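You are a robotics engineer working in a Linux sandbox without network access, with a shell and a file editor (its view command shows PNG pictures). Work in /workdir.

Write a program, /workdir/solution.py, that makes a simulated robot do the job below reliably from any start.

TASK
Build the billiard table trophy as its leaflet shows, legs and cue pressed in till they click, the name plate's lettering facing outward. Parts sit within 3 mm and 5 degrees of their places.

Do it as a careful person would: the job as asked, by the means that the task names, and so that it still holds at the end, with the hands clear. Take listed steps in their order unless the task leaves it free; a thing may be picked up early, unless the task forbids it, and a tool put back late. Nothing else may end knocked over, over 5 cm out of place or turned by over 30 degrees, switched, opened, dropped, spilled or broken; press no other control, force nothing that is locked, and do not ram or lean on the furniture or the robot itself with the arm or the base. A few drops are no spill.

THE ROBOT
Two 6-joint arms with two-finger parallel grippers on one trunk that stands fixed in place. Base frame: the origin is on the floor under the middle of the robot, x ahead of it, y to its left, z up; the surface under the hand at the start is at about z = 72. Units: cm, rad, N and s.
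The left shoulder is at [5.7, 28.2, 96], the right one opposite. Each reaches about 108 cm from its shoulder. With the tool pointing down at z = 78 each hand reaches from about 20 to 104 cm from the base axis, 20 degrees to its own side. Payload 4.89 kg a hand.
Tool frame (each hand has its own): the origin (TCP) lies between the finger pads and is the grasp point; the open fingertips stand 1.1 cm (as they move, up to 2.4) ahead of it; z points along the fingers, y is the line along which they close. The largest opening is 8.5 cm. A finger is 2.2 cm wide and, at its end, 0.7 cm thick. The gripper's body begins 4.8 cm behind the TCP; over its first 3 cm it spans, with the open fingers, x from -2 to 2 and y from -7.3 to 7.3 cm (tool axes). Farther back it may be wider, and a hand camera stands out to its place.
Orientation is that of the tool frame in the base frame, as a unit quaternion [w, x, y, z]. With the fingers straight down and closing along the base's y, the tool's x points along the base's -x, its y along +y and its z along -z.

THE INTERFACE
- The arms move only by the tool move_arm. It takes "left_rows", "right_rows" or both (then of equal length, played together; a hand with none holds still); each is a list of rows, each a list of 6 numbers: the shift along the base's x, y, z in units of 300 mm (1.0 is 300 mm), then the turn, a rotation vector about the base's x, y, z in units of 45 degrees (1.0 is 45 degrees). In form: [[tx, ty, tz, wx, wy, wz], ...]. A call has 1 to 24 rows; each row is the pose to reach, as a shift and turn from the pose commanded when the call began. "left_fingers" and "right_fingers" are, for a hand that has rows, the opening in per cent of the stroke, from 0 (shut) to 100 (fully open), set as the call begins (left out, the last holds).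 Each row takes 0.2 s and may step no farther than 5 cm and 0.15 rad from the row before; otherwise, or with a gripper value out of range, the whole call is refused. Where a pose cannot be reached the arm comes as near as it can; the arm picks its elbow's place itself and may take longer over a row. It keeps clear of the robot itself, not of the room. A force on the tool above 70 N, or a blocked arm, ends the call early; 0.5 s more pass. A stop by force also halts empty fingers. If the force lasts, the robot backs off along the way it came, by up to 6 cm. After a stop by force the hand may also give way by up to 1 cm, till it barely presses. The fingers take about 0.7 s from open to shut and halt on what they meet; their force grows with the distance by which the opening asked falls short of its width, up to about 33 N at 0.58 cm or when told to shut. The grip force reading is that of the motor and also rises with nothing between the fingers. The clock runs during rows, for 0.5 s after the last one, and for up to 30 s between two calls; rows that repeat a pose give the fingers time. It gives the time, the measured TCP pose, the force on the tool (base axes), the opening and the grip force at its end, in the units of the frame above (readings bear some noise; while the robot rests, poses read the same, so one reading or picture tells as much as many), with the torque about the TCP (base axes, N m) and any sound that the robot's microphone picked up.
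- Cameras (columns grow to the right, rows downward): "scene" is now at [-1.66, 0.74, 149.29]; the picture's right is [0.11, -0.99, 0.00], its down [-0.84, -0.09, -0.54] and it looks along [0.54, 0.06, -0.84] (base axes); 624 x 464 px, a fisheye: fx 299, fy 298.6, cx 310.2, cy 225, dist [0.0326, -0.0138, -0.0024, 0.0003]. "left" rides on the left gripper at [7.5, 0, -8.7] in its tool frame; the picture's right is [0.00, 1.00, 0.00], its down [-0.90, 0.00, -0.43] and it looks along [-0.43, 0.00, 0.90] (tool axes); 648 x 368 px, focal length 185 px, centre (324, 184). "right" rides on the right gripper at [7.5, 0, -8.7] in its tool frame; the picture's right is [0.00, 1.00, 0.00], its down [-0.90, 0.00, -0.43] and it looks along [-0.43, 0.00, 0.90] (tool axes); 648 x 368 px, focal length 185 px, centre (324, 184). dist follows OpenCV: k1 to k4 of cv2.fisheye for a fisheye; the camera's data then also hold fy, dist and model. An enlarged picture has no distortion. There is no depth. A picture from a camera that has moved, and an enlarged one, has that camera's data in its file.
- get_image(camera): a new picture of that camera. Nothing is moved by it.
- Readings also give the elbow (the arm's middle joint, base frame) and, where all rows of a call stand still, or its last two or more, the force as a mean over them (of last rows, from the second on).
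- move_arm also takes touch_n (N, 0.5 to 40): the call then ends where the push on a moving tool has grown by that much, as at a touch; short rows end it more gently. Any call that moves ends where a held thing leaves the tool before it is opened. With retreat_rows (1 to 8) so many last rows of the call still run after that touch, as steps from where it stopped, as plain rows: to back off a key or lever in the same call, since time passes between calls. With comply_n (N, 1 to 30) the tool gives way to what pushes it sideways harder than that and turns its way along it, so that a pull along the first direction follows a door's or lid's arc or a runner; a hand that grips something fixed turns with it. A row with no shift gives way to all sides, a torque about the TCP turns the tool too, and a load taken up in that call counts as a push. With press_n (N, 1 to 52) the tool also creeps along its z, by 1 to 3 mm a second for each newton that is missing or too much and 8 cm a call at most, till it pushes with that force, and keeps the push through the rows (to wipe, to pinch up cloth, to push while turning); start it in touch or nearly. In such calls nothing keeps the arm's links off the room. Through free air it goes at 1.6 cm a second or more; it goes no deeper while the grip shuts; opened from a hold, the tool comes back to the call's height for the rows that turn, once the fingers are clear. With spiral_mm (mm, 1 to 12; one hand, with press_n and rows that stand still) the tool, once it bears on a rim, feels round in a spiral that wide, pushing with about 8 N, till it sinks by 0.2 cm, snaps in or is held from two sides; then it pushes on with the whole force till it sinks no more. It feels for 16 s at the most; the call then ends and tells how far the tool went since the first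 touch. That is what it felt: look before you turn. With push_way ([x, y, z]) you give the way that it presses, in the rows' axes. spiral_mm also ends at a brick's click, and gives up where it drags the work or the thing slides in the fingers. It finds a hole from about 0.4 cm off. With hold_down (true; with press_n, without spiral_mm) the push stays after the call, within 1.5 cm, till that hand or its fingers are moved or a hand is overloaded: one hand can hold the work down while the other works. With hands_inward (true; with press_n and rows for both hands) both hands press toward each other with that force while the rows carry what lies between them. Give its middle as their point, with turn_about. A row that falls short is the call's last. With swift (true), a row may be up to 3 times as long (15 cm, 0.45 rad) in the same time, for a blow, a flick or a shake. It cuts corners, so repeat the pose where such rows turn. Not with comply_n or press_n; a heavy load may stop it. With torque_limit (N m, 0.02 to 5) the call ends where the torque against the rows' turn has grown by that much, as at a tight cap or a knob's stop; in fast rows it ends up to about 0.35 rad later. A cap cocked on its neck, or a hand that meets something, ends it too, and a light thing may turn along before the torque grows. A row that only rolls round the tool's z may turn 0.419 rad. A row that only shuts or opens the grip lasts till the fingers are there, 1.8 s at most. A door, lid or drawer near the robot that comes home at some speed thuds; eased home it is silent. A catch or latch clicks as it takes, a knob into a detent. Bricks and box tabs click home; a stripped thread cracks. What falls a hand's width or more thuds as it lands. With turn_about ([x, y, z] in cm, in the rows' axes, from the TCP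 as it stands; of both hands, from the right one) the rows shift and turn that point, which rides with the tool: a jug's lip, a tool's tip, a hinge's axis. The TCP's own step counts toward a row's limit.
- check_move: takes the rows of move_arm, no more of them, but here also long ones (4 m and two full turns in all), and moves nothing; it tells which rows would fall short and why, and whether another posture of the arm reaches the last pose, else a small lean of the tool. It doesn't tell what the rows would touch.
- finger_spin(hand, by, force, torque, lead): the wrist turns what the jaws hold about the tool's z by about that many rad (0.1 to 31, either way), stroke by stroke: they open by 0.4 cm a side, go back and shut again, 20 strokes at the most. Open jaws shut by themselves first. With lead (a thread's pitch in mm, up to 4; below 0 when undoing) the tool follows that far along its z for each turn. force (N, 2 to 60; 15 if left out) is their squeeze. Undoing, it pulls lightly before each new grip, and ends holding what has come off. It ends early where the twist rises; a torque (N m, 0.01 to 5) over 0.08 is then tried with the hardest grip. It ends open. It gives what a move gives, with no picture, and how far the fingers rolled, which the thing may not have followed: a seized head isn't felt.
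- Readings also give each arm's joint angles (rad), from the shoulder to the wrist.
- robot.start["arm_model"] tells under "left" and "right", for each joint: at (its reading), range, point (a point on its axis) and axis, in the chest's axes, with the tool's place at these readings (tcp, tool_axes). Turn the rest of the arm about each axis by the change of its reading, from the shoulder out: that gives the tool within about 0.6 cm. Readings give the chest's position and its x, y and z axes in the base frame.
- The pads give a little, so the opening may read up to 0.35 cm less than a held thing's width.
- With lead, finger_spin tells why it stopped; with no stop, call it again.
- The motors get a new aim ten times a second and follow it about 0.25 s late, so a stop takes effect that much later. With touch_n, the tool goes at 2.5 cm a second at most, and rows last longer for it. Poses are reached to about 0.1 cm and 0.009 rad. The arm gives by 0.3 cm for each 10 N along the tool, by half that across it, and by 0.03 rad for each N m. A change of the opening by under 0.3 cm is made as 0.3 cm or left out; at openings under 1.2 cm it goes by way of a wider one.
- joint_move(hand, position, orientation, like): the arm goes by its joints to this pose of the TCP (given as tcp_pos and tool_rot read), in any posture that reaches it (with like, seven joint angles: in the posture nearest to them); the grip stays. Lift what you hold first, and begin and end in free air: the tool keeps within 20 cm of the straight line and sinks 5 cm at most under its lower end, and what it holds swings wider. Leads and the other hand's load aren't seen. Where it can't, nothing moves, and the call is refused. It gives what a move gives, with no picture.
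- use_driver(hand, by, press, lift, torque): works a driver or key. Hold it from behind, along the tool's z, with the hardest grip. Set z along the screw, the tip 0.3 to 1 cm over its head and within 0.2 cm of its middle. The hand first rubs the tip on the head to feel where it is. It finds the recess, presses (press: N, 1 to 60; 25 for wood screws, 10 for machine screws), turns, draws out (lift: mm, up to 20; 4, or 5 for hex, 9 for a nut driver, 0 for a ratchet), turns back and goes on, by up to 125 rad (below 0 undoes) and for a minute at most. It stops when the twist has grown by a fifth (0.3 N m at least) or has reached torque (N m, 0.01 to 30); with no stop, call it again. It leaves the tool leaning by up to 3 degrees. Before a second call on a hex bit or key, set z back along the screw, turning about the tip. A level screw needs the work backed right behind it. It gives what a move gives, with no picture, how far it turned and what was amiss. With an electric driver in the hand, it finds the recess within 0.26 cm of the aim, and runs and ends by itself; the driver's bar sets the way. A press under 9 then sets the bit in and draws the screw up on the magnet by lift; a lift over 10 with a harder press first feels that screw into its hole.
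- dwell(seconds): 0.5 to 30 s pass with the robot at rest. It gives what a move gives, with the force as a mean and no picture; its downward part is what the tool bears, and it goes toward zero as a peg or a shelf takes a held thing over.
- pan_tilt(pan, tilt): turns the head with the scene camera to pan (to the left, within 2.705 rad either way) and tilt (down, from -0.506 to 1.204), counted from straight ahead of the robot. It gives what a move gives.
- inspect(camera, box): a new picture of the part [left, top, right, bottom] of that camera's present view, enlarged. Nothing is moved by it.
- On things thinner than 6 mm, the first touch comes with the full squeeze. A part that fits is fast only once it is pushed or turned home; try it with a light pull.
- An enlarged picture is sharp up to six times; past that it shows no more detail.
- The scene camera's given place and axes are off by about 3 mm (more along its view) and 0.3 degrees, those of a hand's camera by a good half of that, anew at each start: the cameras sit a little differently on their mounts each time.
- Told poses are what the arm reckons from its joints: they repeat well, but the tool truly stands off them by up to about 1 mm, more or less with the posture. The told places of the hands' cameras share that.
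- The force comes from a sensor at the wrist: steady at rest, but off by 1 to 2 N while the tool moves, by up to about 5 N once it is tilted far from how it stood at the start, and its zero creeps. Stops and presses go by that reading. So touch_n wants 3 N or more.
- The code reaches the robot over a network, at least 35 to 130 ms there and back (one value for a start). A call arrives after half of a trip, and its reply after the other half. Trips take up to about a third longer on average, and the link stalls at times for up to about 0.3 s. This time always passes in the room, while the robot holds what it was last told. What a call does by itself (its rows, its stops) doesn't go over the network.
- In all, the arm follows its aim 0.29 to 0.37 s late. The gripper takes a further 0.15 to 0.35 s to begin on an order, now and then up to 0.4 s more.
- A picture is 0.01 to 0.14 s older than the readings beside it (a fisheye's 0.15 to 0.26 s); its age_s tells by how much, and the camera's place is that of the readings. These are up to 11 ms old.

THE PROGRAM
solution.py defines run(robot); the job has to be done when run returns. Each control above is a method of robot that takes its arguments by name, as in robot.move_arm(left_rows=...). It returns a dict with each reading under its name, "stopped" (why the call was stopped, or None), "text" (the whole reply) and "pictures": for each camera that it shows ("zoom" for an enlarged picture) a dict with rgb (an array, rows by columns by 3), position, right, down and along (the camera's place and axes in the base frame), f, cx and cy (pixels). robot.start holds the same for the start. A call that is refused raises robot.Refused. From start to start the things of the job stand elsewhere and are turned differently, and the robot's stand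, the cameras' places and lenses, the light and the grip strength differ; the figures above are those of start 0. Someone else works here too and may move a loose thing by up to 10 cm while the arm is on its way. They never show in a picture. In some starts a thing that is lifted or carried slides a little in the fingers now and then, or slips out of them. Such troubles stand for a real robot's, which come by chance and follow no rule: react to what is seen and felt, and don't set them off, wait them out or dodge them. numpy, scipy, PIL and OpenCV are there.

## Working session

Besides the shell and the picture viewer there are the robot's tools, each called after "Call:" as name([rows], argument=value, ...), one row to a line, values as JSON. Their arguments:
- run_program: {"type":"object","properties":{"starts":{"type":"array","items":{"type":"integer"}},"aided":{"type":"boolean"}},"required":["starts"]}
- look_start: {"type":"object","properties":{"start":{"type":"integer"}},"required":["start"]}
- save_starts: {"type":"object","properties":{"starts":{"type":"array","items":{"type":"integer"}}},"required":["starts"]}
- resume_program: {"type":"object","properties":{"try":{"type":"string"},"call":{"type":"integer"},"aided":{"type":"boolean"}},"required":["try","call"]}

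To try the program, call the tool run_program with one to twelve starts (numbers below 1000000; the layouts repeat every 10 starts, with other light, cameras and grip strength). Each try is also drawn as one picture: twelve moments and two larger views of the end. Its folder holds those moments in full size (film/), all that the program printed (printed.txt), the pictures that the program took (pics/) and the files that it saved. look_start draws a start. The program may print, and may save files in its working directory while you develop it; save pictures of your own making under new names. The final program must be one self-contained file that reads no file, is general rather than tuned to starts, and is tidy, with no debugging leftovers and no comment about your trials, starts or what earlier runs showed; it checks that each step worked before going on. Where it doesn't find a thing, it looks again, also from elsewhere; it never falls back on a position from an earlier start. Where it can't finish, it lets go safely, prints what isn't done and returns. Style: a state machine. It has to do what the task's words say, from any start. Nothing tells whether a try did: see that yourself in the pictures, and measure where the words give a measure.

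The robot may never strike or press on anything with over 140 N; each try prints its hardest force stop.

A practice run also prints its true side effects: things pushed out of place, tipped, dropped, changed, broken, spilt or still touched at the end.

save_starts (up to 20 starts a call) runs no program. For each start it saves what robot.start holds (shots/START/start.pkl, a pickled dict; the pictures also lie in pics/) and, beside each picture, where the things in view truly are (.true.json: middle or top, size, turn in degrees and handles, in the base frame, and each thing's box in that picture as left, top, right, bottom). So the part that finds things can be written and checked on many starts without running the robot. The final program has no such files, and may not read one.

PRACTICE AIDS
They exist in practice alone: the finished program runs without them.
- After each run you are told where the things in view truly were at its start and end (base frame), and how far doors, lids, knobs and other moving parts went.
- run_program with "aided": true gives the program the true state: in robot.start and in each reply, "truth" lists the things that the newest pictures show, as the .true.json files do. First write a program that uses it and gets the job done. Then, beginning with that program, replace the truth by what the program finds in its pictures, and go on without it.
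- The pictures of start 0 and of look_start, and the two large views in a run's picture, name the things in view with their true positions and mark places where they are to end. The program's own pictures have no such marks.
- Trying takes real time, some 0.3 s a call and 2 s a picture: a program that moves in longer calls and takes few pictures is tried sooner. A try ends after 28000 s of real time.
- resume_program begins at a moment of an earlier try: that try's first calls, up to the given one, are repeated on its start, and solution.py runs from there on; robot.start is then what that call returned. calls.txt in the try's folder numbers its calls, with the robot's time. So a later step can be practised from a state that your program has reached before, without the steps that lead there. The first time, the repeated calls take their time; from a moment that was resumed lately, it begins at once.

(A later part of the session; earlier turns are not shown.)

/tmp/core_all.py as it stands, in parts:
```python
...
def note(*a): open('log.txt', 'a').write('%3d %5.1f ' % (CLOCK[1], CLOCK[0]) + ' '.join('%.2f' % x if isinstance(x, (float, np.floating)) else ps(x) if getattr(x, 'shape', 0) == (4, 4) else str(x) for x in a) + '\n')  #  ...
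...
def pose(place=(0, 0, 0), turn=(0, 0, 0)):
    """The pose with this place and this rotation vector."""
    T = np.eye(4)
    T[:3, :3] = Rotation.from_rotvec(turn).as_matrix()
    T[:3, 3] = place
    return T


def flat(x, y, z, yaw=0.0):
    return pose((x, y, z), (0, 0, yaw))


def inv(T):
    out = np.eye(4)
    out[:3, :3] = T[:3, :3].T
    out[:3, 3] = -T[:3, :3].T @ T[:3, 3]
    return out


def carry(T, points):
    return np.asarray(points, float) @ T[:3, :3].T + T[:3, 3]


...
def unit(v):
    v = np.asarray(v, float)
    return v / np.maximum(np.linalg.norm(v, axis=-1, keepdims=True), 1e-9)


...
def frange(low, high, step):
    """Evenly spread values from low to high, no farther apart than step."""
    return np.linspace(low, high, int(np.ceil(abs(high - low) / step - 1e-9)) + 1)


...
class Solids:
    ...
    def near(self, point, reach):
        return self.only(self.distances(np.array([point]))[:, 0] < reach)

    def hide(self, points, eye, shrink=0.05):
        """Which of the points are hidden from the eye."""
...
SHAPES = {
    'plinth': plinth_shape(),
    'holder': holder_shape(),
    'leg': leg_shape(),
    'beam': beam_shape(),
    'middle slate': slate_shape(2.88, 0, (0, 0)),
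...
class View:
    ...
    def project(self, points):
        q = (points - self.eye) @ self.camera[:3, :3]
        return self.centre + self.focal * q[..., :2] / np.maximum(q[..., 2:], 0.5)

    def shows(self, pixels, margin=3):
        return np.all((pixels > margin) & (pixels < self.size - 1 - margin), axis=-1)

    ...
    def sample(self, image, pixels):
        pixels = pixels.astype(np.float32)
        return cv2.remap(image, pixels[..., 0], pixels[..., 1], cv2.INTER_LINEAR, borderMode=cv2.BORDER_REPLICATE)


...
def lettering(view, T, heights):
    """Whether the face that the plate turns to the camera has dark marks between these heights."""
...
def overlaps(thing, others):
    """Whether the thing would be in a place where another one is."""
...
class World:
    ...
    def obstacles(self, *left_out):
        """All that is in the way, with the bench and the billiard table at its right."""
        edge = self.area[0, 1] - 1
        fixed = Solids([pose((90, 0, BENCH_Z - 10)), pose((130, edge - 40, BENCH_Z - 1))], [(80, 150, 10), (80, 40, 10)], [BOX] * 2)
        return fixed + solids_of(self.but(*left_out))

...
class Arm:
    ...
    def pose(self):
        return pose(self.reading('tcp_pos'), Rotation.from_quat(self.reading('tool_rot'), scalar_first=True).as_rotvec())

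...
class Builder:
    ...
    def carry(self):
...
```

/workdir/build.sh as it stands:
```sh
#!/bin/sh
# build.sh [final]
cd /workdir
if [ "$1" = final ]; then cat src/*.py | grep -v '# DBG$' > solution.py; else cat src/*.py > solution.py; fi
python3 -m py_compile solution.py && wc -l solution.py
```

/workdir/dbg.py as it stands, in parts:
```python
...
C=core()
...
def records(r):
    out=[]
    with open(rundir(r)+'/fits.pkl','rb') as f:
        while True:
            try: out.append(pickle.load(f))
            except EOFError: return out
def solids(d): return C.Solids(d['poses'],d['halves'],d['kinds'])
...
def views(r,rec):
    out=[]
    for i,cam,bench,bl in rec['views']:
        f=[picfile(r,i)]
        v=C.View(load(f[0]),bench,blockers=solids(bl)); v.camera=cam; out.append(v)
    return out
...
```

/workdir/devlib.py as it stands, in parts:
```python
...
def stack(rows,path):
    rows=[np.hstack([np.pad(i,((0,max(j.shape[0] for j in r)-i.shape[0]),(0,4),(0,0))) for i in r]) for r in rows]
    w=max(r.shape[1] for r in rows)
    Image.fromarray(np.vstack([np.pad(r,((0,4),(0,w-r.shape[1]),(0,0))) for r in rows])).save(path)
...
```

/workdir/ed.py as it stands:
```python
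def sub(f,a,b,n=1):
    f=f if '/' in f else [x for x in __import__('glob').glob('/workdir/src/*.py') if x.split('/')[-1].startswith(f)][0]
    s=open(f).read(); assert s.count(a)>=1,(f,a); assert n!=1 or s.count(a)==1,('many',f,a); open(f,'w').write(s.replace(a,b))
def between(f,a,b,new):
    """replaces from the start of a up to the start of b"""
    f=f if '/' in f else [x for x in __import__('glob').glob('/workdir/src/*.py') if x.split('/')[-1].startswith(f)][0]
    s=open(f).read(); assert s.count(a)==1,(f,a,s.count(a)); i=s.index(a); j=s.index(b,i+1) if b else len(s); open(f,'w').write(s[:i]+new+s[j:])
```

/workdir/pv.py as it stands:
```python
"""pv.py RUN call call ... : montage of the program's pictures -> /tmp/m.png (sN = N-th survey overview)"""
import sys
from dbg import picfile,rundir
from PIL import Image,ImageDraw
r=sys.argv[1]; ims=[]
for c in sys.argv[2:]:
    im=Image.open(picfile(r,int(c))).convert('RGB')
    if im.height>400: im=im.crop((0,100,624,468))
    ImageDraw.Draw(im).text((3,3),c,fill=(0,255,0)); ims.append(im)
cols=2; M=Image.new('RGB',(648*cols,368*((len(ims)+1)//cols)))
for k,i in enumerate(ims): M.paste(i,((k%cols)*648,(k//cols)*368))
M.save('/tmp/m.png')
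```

View /tmp/m.png

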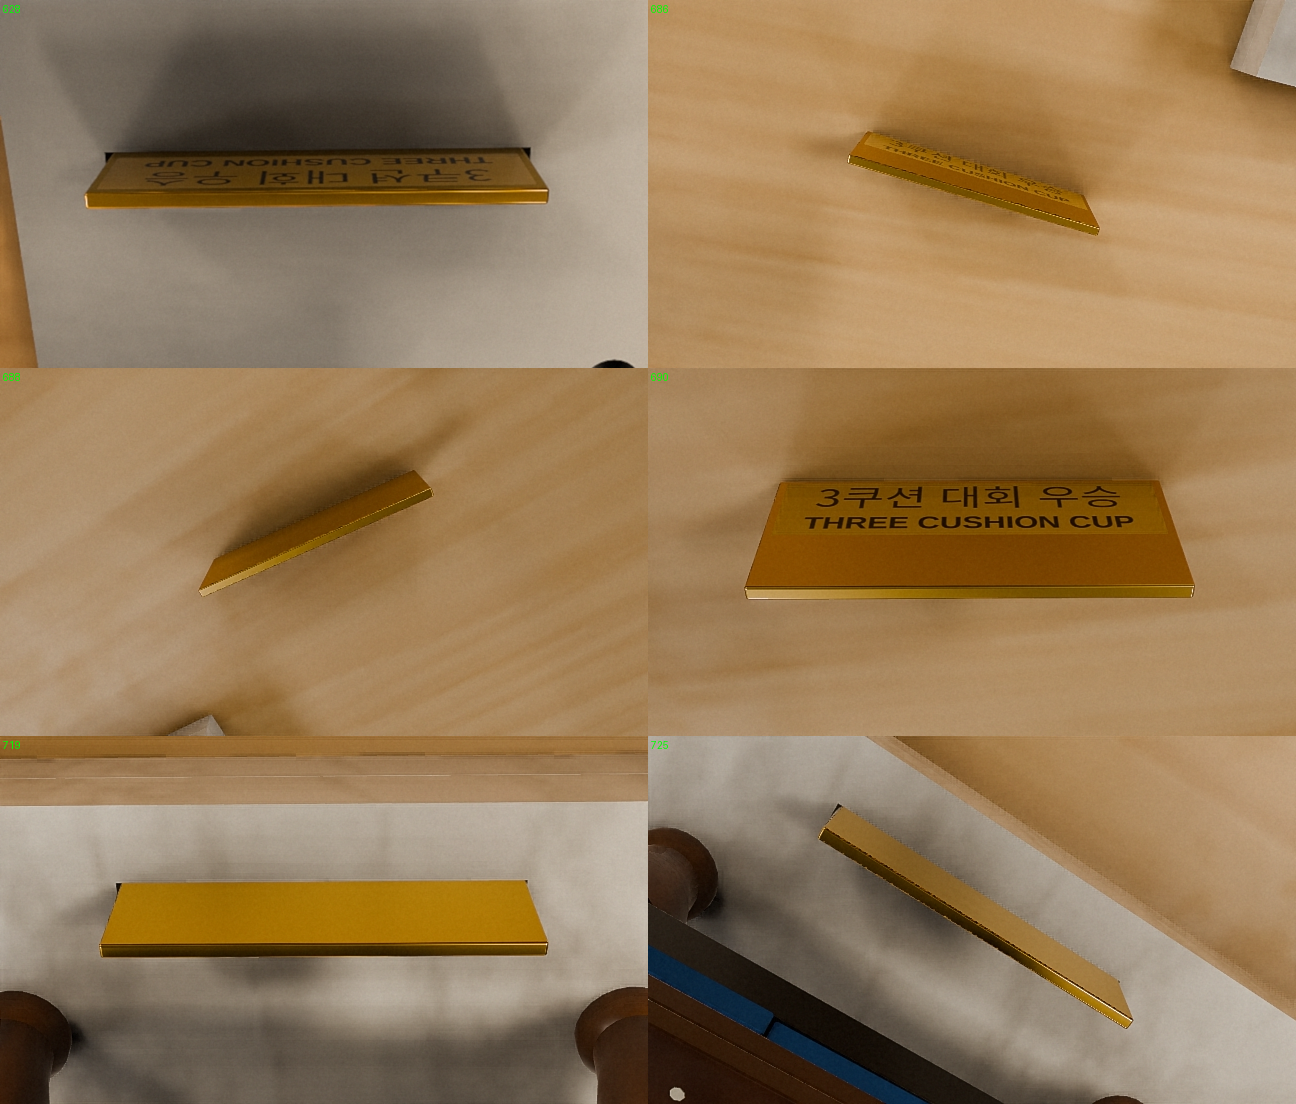

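```bash
cd /workdir && awk '/CHOOSE name plate/{f=1} f{print}' runs/029_start47/log.txt | cut -c1-200 | head -120
```

```text
646 1044.5 == CHOOSE name plate
646 1044.5   pick left plate (79.84 17.44 75.56 | -179.9 12.1 -179.9) cost 3.21
646 1044.5 == APPROACH 
650 1050.3   turned 0.96
650 1050.3   near plate (79.78 17.44 72.31 | 0.1 -0.1 -89.9) merit 0.70 moved [ 0.01  0.01 -0.02] free 0.71 [-0.  0. -0.]
650 1050.3   lettering (2.5, 3.5) 0.19
650 1050.3   pick (79.85 17.45 75.54 | -179.9 12.1 -179.9) cost 3.21 open 8.53 None
650 1050.3 == GRASP 
654 1056.7   there 0.65 0.58 [0.01 0.04 0.02]
655 1058.8   down (-0.01 -0.03 -0.01 | 0.1 -0.0 0.0) width 8.01 8.00 37.90 [0.3, -0.7, 1.0]
656 1060.9 == CARRY 
657 1060.9   held 0 [0.88 0.89 0.9 ] (-0.01 0.06 -0.09 | 0.1 -0.9 -0.0)
657 1060.9   place (61.76 -5.51 76.40 | 179.8 11.0 -179.6) drop 0 cost 0.11
659 1068.7     HEARD thud
659 1068.7     STOP stopped in row 6 (left hand): the held thing left the tool; the commanded pose is now the measured one [-0.1, -0.6, 1.1] [0.14, 0.01, 0.04]
659 1068.7 !! it moved in the fingers
659 1068.7 == RECOVER 
661 1072.0 !! slipped out of the fingers
661 1072.0 == SEARCH 
661 1072.0   vantage [61.69 -5.46 72.  ] right (63.55 -4.72 86.00 | -180.0 0.0 -158.3)
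672 1082.3   found plate (65.34 -5.39 74.68 | -90.0 0.1 90.1) 0.87
672 1082.3 == CHOOSE name plate
672 1082.3 == STUDY 
676 1093.0   studied 0.92 0.93
676 1093.0   rested (65.33 -5.38 74.76 | -90.0 0.0 90.3) 0.84
676 1093.0   study plate (65.33 -5.38 74.76 | -90.0 0.0 90.3) 0.84 moved [-0.01  0.    0.08] 0.00
676 1093.0 == CHOOSE name plate
676 1093.0   pick left plate (61.30 -10.51 77.48 | 180.0 38.0 -179.4) cost -1.96
676 1093.0 !! the plate has to be moved first
676 1093.0 == APPROACH 
680 1111.8   turned 0.97
680 1111.8   near plate (65.24 -5.41 74.77 | -90.2 -0.1 90.4) merit 0.73 moved [-0.09 -0.03  0.  ] free 0.76 [ 0.01  0.   -0.05]
680 1111.8   lettering (2.5, 3.5) 0.04
680 1111.8   lettering (0.3, 1.3) 0.20
680 1111.8   pick (61.21 -10.54 77.48 | 180.0 38.0 -179.4) cost -1.83 open 0.00 [-0.16 16.3   0.  ]
680 1111.8 == NUDGE 
680 1111.8   route 3 top 85.59 lack 0.53 (61.21 -10.54 82.48 | 180.0 38.0 -179.4)
688 1144.7   nudge force [-0.4, 0.0, 0.7]
688 1144.7   nudged [-0.12 16.3   0.  ] 0.04 [-0.4, 0.0, 0.7]
689 1147.8 == SEARCH 
689 1147.8   vantage [63.23 10.88 72.  ] left (63.35 8.89 86.00 | 180.0 0.0 93.3)
699 1152.5   found plate (63.37 7.85 74.76 | -103.0 0.7 -0.1) 0.50
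699 1152.5 == CHOOSE name plate
699 1152.5 == STUDY 
703 1163.9   studied 0.36 0.43
703 1163.9   rested (64.57 10.68 72.16 | -90.0 0.0 -179.7) 0.34
703 1163.9   study plate (63.82 10.74 73.61 | -89.6 -4.7 -179.8) 0.43 moved [ 0.46 -0.84 -0.72] 3.13
703 1163.9 == SEARCH 
703 1163.9   vantage [63.37  9.69 72.  ] left (65.27 9.08 86.00 | 180.0 0.0 162.4)
713 1169.9   found plate (63.73 7.00 73.87 | -102.6 -6.3 1.9) 0.46
713 1169.9 == CHOOSE name plate
713 1169.9 == STUDY 
717 1179.6   studied 0.40 0.41
717 1179.6   rested (64.50 6.90 72.16 | -90.0 -0.0 0.3) 0.25
717 1179.6   study plate (63.87 6.95 73.90 | -102.1 -1.7 0.7) 0.40 moved [ 0.15 -0.05  0.04] 0.08
717 1179.6 == SEARCH 
717 1179.6   vantage [63.71  8.85 72.  ] left (61.85 8.11 86.00 | 180.0 0.0 21.7)
727 1182.1   found plate (64.26 6.90 73.32 | -89.9 -0.4 0.4) 0.48
727 1182.1 == CHOOSE name plate
727 1182.1 == STUDY 
731 1193.4   studied 0.24 0.17
731 1193.4   rested (64.57 6.88 72.14 | -90.0 0.0 0.1) 0.21
731 1193.4   study plate (64.57 6.88 72.14 | -90.0 0.0 0.1) 0.21 moved [ 0.31 -0.02 -1.19] 0.01
731 1193.4 == SEARCH 
731 1193.4   vantage [64.25  8.79 72.  ] left (64.32 6.79 86.00 | 180.0 0.0 91.8)
741 1199.5   found plate (66.91 7.14 73.53 | -110.0 -0.9 0.6) 0.45
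741 1199.5 == CHOOSE name plate
741 1199.5 == STUDY 
745 1211.2   studied 0.22 0.24
745 1211.2   rested (67.07 6.87 72.15 | -90.0 0.0 -0.1) 0.18
745 1211.2   study plate (67.07 6.87 72.15 | -90.0 0.0 -0.1) 0.18 moved [ 0.18 -0.16 -0.74] 0.35
745 1211.2 == SEARCH 
745 1211.2   vantage [66.9   8.92 72.  ] left (65.05 8.15 86.00 | 180.0 0.0 22.6)
756 1222.0   doubt plate (63.00 10.65 72.97 | -78.1 -3.0 179.7) 0.39
756 1222.0   doubt plate (63.59 10.64 72.88 | -77.3 -3.3 -179.7) 0.38
756 1222.0   doubt plate (64.10 7.03 74.10 | -102.0 12.7 -2.3) 0.36
756 1222.0   doubt plate (64.68 6.87 72.16 | -90.0 0.0 0.2) 0.29
756 1222.0 == CHOOSE name plate
756 1222.0 !! not found
756 1222.0 == SURVEY 
767 1234.1    ple(63 -5 75)92
767 1234.1 == CHOOSE name plate
767 1234.1 == STUDY 
771 1248.3   studied 0.80 0.73
771 1248.3   rested (61.46 -5.14 74.79 | -90.0 0.0 -89.9) 0.66
771 1248.3   study plate (61.46 -5.14 74.79 | -90.0 0.0 -89.9) 0.66 moved [ 0.11 -0.04 -0.01] 0.16
771 1248.3 == CHOOSE name plate
771 1248.3   pick left plate (61.21 -10.26 77.51 | 180.0 38.0 -179.4) cost -2.35
771 1248.3 !! the plate has to be moved first
771 1248.3 == APPROACH 
774 1260.0   turned 1.03
774 1260.0   near plate (61.55 -5.13 74.78 | -90.0 -0.0 -90.2) merit 0.62 moved [ 0.09 -0.   -0.01] free 0.63 [ 0.01  0.   -0.  ]
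774 1260.0   lettering (2.5, 3.5) 0.21
774 1260.0   pick (61.30 -10.26 77.51 | 180.0 38.0 -179.4) cost -2.41 open 0.00 [-0.16 16.3   0.  ]
774 1260.0 == NUDGE 
785 1295.6   nudge force [-0.4, -0.1, 0.6]
785 1295.6   nudged [-0.13 16.32 -0.  ] -0.02 [-0.4, -0.1, 0.6]
786 1298.7 == SEARCH 
786 1298.7   vantage [63.31 11.18 72.  ] left (63.80 3.47 85.84 | 180.0 -25.0 93.6)
797 1306.0   doubt plate (74.28 10.88 72.04 | -0.9 -0.0 0.0) 0.35
797 1306.0   doubt plate (74.61 10.89 72.04 | 0.8 -0.0 -180.0) 0.35
797 1306.0   doubt plate (63.90 10.89 72.04 | 0.7 -0.0 -179.9) 0.34
797 1306.0   doubt plate (76.95 10.89 72.05 | -0.9 -0.0 0.1) 0.34
797 1306.0 == CHOOSE name plate
797 1306.0 !! not found
797 1306.0 == SURVEY 
808 1317.3    ple(63 -5 75)91
808 1317.3 == CHOOSE name plate
808 1317.3 == STUDY 
812 1331.3   studied 0.76 0.75
812 1331.3   rested (65.25 -5.11 74.76 | -90.0 0.0 90.3) 0.72
812 1331.3   study plate (65.25 -5.11 74.76 | -90.0 0.0 90.3) 0.72 moved [ 0.06 -0.05 -0.02] 0.15
812 1331.3 == CHOOSE name plate
812 1331.3   pick left plate (61.22 -10.24 77.49 | 180.0 38.0 -179.4) cost -2.38
812 1331.3 !! the plate has to be moved first
812 1331.3 == APPROACH 
815 1343.6   turned 0.95
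815 1343.6   near plate (65.36 -5.11 74.75 | -90.0 0.0 89.7) merit 0.66 moved [ 0.11  0.02 -0.01] free 0.64 [ 0.01  0.   -0.01]
815 1343.6   lettering (2.5, 3.5) 0.07
815 1343.6   pick (61.33 -10.22 77.47 | 180.0 38.0 -179.4) cost -2.48 open 0.00 [-0.16 16.3   0.  ]
```

```bash
cd /workdir && python pv.py 029_start47 674 676 679 701 769 773; grep -n "route\|touch\|STOP" runs/029_start47/log.txt | tail -20 | cut -c1-160
```

```text
89:127 252.6     touch  [-2.2, 0.6, -0.2] [0.07, -0.23, 0.05]
100:137 267.8     touch  [0.6, -0.1, 1.1] [0.03, 0.06, 0.01]
121:156 310.4     touch  [-0.1, -0.3, -0.3] [0.12, -0.01, 0.02]
150:198 360.5     touch  [-1.3, 1.1, 0.5] [0.04, -0.08, -0.1]
161:209 377.2     touch  [0.0, -0.7, 1.1] [0.14, 0.0, 0.02]
178:224 411.5     touch  [0.0, 0.4, 0.3] [-0.06, -0.01, 0.02]
196:248 446.8     touch  [0.2, -1.8, 0.2] [0.18, 0.05, 0.14]
207:262 467.4     touch  [0.1, 0.0, 2.2] [-0.09, 0.2, 0.01]
217:274 484.2     touch  [-0.3, -0.7, 1.5] [0.07, -0.01, 0.0]
243:298 517.0     touch  [0.0, -0.2, 0.7] [0.03, 0.02, 0.0]
295:350 584.8     touch  [0.6, -0.3, 0.7] [0.04, 0.19, 0.02]
321:379 628.1     touch  [0.5, -1.0, 0.8] [0.17, 0.06, 0.04]
374:440 711.8     touch  [0.2, -0.7, 0.8] [0.09, 0.01, -0.03]
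400:464 747.5     touch  [-0.9, 0.2, 1.0] [0.03, -0.13, 0.0]
426:495 795.8     touch  [-0.3, -0.8, 1.1] [0.07, -0.06, 0.0]
452:522 833.0     touch  [0.0, -0.4, 1.3] [0.03, 0.03, -0.05]
550:636 1031.5     touch  [0.4, 0.0, 1.1] [0.0, 0.02, 0.03]
577:659 1068.7     STOP stopped in row 6 (left hand): the held thing left the tool; the commanded pose is now the measured one [-0.1, -0.6, 1.1] [0.14, 0.01, 0.
599:680 1111.8   route 3 top 85.59 lack 0.53 (61.21 -10.54 82.48 | 180.0 38.0 -179.4)
743:914 1520.3   route 3 top 85.62 lack 0.59 (61.39 -10.10 82.49 | 180.0 38.0 -179.4)
```

View /tmp/m.png

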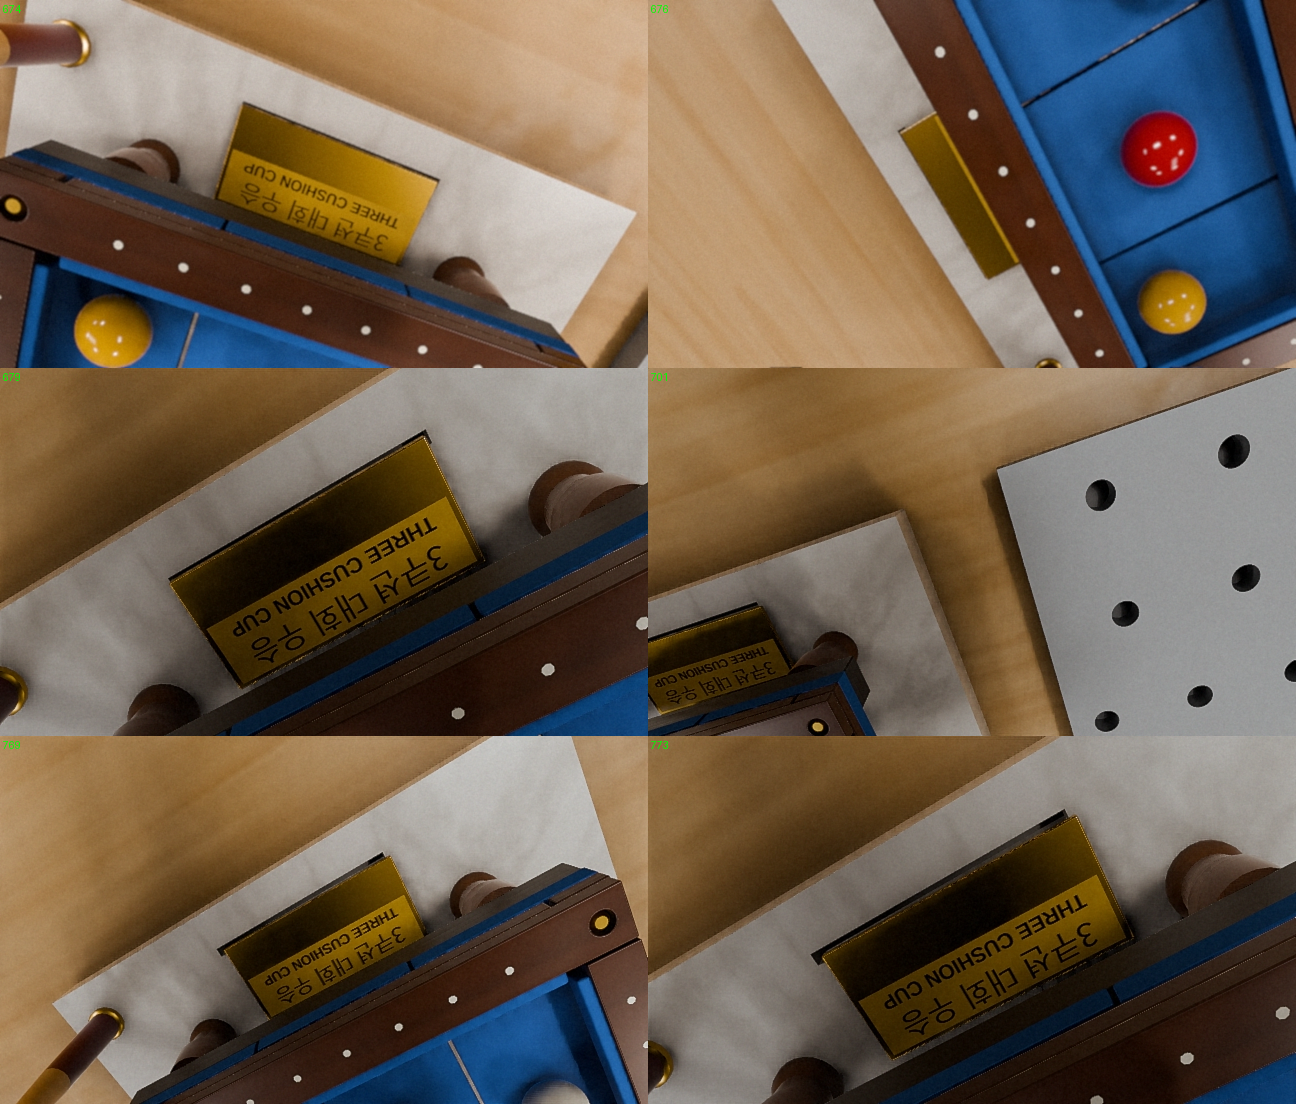

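```bash
cd /workdir && sed -n 1,120p src/b_shapes.py
```

```text
# ---------------------------------------------------------------------------- solid models

BENCH, BLUE, WOOD, BLACK, BRASS, PALE, RED, IVORY, GREEN, WINE, MAPLE = range(11)
BOX, ROUND, SPHERE = range(3)


class Solids:
    """Boxes, cylinders and spheres, kept in arrays for distances and lines of sight."""

    def __init__(self, poses=(), halves=(), kinds=()):
        self.poses = np.reshape(poses, (-1, 4, 4))
        self.halves = np.reshape(halves, (-1, 3))
        self.kinds = np.asarray(kinds, int)

    def __add__(self, other):
        return Solids(np.concatenate([self.poses, other.poses]), np.vstack([self.halves, other.halves]),
                      np.concatenate([self.kinds, other.kinds]))

    def at(self, T):
        return Solids(T @ self.poses, self.halves, self.kinds)

    def only(self, keep):
        return Solids(self.poses[keep], self.halves[keep], self.kinds[keep])

    def local(self, points):
        return (points[None] - self.poses[:, None, :3, 3]) @ self.poses[:, :3, :3]

    def distances(self, points):
        """Signed distance of each point (columns) from each solid (rows)."""
        q = np.abs(self.local(points))
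        turned, ball = self.kinds == ROUND, self.kinds == SPHERE
        q[turned, :, 0], q[turned, :, 1] = np.hypot(q[turned, :, 0], q[turned, :, 1]), -99
        q[ball, :, 0], q[ball, :, 1:] = np.linalg.norm(q[ball], axis=2), -99
        q -= self.halves[:, None]
        inside = np.minimum(np.maximum(np.maximum(q[..., 0], q[..., 1]), q[..., 2]), 0)
        np.maximum(q, 0, out=q)
        return np.sqrt(dot(q, q)) + inside

    @cached_property
    def bounds(self):
        extent = np.einsum('nij,nj->ni', np.abs(self.poses[:, :3, :3]), self.halves)
        return self.poses[:, :3, 3] - extent, self.poses[:, :3, 3] + extent

    def clearance(self, balls, most=2.0):
        """The least room between the solids and the balls (rows of middle and radius), up to most."""
        points, reach = balls[:, :3], balls[:, 3:] + most
        low, high = self.bounds
        some = np.flatnonzero(np.all((low < (points + reach).max(0)) & (high > (points - reach).min(0)), axis=1))
        close = np.ones((len(some), len(points)), bool)
        for k in range(3):
            close &= (low[some, k, None] < points[:, k] + reach[:, 0]) & (high[some, k, None] > points[:, k] - reach[:, 0])
        if not close.any():
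            return most
        balls = balls[close.any(0)]
        return min(most, (self.only(some[close.any(1)]).distances(balls[:, :3]) - balls[:, 3]).min())

    def near(self, point, reach):
        return self.only(self.distances(np.array([point]))[:, 0] < reach)

    def hide(self, points, eye, shrink=0.05):
        """Which of the points are hidden from the eye."""
        start = self.local(points)
        ray = self.local(eye[None]) - start + 1e-9
        half = self.halves[:, None] - shrink
        a, b = (-half - start) / ray, (half - start) / ray
        enter, leave = np.minimum(a, b).max(2), np.maximum(a, b).min(2)
        for kind, axes in ((ROUND, 2), (SPHERE, 3)):
            k = self.kinds == kind
            s, r = start[k, :, :axes], ray[k, :, :axes]
            middle = -dot(s, r) / dot(r, r)
            chord = middle ** 2 - (dot(s, s) - half[k, :, 0] ** 2) / dot(r, r)
            chord = np.sign(chord) * np.sqrt(np.abs(chord))
            enter[k], leave[k] = np.maximum(enter[k], middle - chord), np.minimum(leave[k], middle + chord)
        return (np.maximum(enter, 0) < np.minimum(leave, 1)).any(0)


class Shape:
    """A thing's model: its solids, the edges that a camera can see, and points of its skin.

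    A row of `edges` holds a point, the edge's direction, the normals of the two faces that meet
    there and their colour.  A row of `skin` holds a point, its normal and its colour.
    """

    def __init__(self, spacing=0.3):
        self.spacing = spacing
        self.solids = Solids()
        self.edges = np.zeros((0, 13))
        self.skin = np.zeros((0, 7))
        self.cones = np.zeros((0, 6))
        self.radius = None

    @staticmethod
    def rows(points, *columns):
        return np.hstack([points] + [np.broadcast_to(c, (len(points), np.shape(c)[-1])) for c in columns])

    def add_edges(self, points, along, normal_a, normal_b, colour):
        self.edges = np.vstack([self.edges, self.rows(points, along, normal_a, normal_b, [colour])])

    def add_skin(self, points, normal, colour):
        self.skin = np.vstack([self.skin, self.rows(points, normal, [colour])])

    def middles(self, half, step):
        count = max(1, int(round(2 * half / step)))
        return ((np.arange(count) + 0.5) / count * 2 - 1) * half

    def box(self, xs, ys, zs, colour, frame=np.eye(4), solid=True):
        low, high = np.transpose([xs, ys, zs])
        T, half = frame @ pose((low + high) / 2), (high - low) / 2
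        axes, middle = T[:3, :3].T, T[:3, 3]
        for i, j, k in ((0, 1, 2), (1, 2, 0), (2, 0, 1)):
            line = middle + self.middles(half[i], self.spacing)[:, None] * axes[i]
            for a in (-1, 1):
                for b in (-1, 1):
                    points = line + a * half[j] * axes[j] + b * half[k] * axes[k]
                    self.add_edges(points, axes[i], a * axes[j], b * axes[k], colour)
            u, v = np.meshgrid(self.middles(half[j], 2 * self.spacing), self.middles(half[k], 2 * self.spacing))
            face = middle + u.reshape(-1, 1) * axes[j] + v.reshape(-1, 1) * axes[k]
            for a in (-1, 1):
                self.add_skin(face + a * half[i] * axes[i], a * axes[i], colour)
        if solid:
```

```bash
cd /workdir && cat > e16.py <<'EOF'
from ed import *
between('d','def lettering(view','def overlaps(','''def lettering(view, T, heights, obstacles):
    """The share of dark marks between these heights, on the face that the plate turns to the camera."""
    x, z = np.meshgrid(frange(-3, 3, 0.04), frange(*heights, 0.04))
    points = carry(T, np.stack([x, np.full(x.shape, 0.16 * np.sign(carry(inv(T), view.eye)[1])), z], -1))
    face = view.sample(view.image[..., 0], view.project(points))
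    dark = face < 0.85 * cv2.morphologyEx(face, cv2.MORPH_CLOSE, np.ones((1, 11))) - 3
    points = (points + 0.3 * unit(view.eye - points)).reshape(-1, 3)
    shown = ~(obstacles.near(T[:3, 3], 20) + view.blockers).hide(points, view.eye) & view.shows(view.project(points))
    return dark.ravel()[shown].sum() / max(shown.sum(), dark.size / 3)


def read_plate(view, T, obstacles):
    """The plate's pose, turned so that the lettering is where the model has it: on the upper part of its -y face."""
    upper, lower = (lettering(view, T, heights, obstacles) for heights in ((2.5, 3.5), (0.3, 1.3)))
    note('  lettering', upper, lower, carry(inv(T), view.eye))  # DBG
    lettered = max(upper, lower) > 0.05
    if lettered and lower > upper:
        T = T @ pose(SHAPES['plate'].high[2] * Z, np.pi * Y)
    return T if lettered == (carry(inv(T), view.eye)[1] < 0) else T @ flat(0, 0, 0, np.pi)


''')
EOF
python e16.py && ./build.sh && cat > t36.py <<'EOF'
"""lettering on all recorded plate fits"""
from dbg import *
import glob
C.note=lambda *a:None
for d in sorted(glob.glob('runs/02[0179]*')+glob.glob('runs/02[45]*')):
    try: R=[x for x in records(d) if x['kind']=='plate']
    except Exception as e: continue
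    last={}
    for x in R:
        if len(x['views'])==1: last[x['call']]=x
    out=[]
    for call,x in list(last.items())[:14]:
        try: v=views(d,x)[0]
        except Exception as e: continue
        T=x['pose']; ob=solids(x['blockers']); e=C.unit(C.carry(C.inv(T),v.eye)-[0,0,2])
        held=abs(x['sigma'][4]-0.15)<1e-3
        out.append('%d%s %.0f: %.0f/%.0f'%(call,'H'*held,100*e[1],*[100*C.lettering(v,T,h,ob) for h in ((2.5,3.5),(0.3,1.3))]))
    print(d[5:],' | '.join(out),flush=True)
EOF
python t36.py
```

```text
2459 solution.py
020_start10 
020_start13 
020_start14 Traceback (most recent call last):
  File "/workdir/t36.py", line 17, in <module>
    out.append('%d%s %.0f: %.0f/%.0f'%(call,'H'*held,100*e[1],*[100*C.lettering(v,T,h,ob) for h in ((2.5,3.5),(0.3,1.3))]))
                                            ~~~^~~~~
TypeError: can't multiply sequence by non-int of type 'numpy.bool'
```

```bash
cd /workdir; ls; wc -l src/*; cat build.sh; cat ed.py; cat resume.txt
```

```text
__pycache__
at.py
build.sh
dbg.py
devlib.py
e1.py
e10.py
e11.py
e12.py
e13.py
e14.py
e15.py
e16.py
e2.py
e3.py
e4.py
e5.py
e6.py
e7.py
e8.py
e9.py
ed.py
exp.py
faults
gmm.py
mc.py
montage.py
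odd.py
ov.py
pics
pv.py
resume.py
runs
shapefit.py
shots
sim.py
solution.py
src
st.py
start0
t1.py
t10.py
t11.py
t12.py
t13.py
t14.py
t15.py
t16.py
t17.py
t18.py
t19.py
t2.py
t20.py
t21.py
t22.py
t23.py
t24.py
t25.py
t26.py
t27.py
t28.py
t29.py
t3.py
t30.py
t31.py
t32.py
t33.py
t34.py
t35.py
t36.py
t4.py
t5.py
t6.py
t7.py
t8.py
t9.py
t9.sh
train.py
v
xlib.py
    92 src/a_head.py
   337 src/b_shapes.py
   289 src/c_vision.py
   266 src/d_find.py
   102 src/e_world.py
   259 src/f_arm.py
   360 src/g_plan.py
    50 src/h_steps.py
   704 src/i_build.py
  2459 total
#!/bin/sh
# build.sh [final]
cd /workdir
if [ "$1" = final ]; then cat src/*.py | grep -v '# DBG$' > solution.py; else cat src/*.py > solution.py; fi
python3 -m py_compile solution.py && wc -l solution.py
def sub(f,a,b,n=1):
    f=f if '/' in f else [x for x in __import__('glob').glob('/workdir/src/*.py') if x.split('/')[-1].startswith(f)][0]
    s=open(f).read(); assert s.count(a)>=1,(f,a); assert n!=1 or s.count(a)==1,('many',f,a); open(f,'w').write(s.replace(a,b))
def between(f,a,b,new):
    """replaces from the start of a up to the start of b"""
    f=f if '/' in f else [x for x in __import__('glob').glob('/workdir/src/*.py') if x.split('/')[-1].startswith(f)][0]
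    s=open(f).read(); assert s.count(a)==1,(f,a,s.count(a)); i=s.index(a); j=s.index(b,i+1) if b else len(s); open(f,'w').write(s[:i]+new+s[j:])cat: resume.txt: No such file or directory
```

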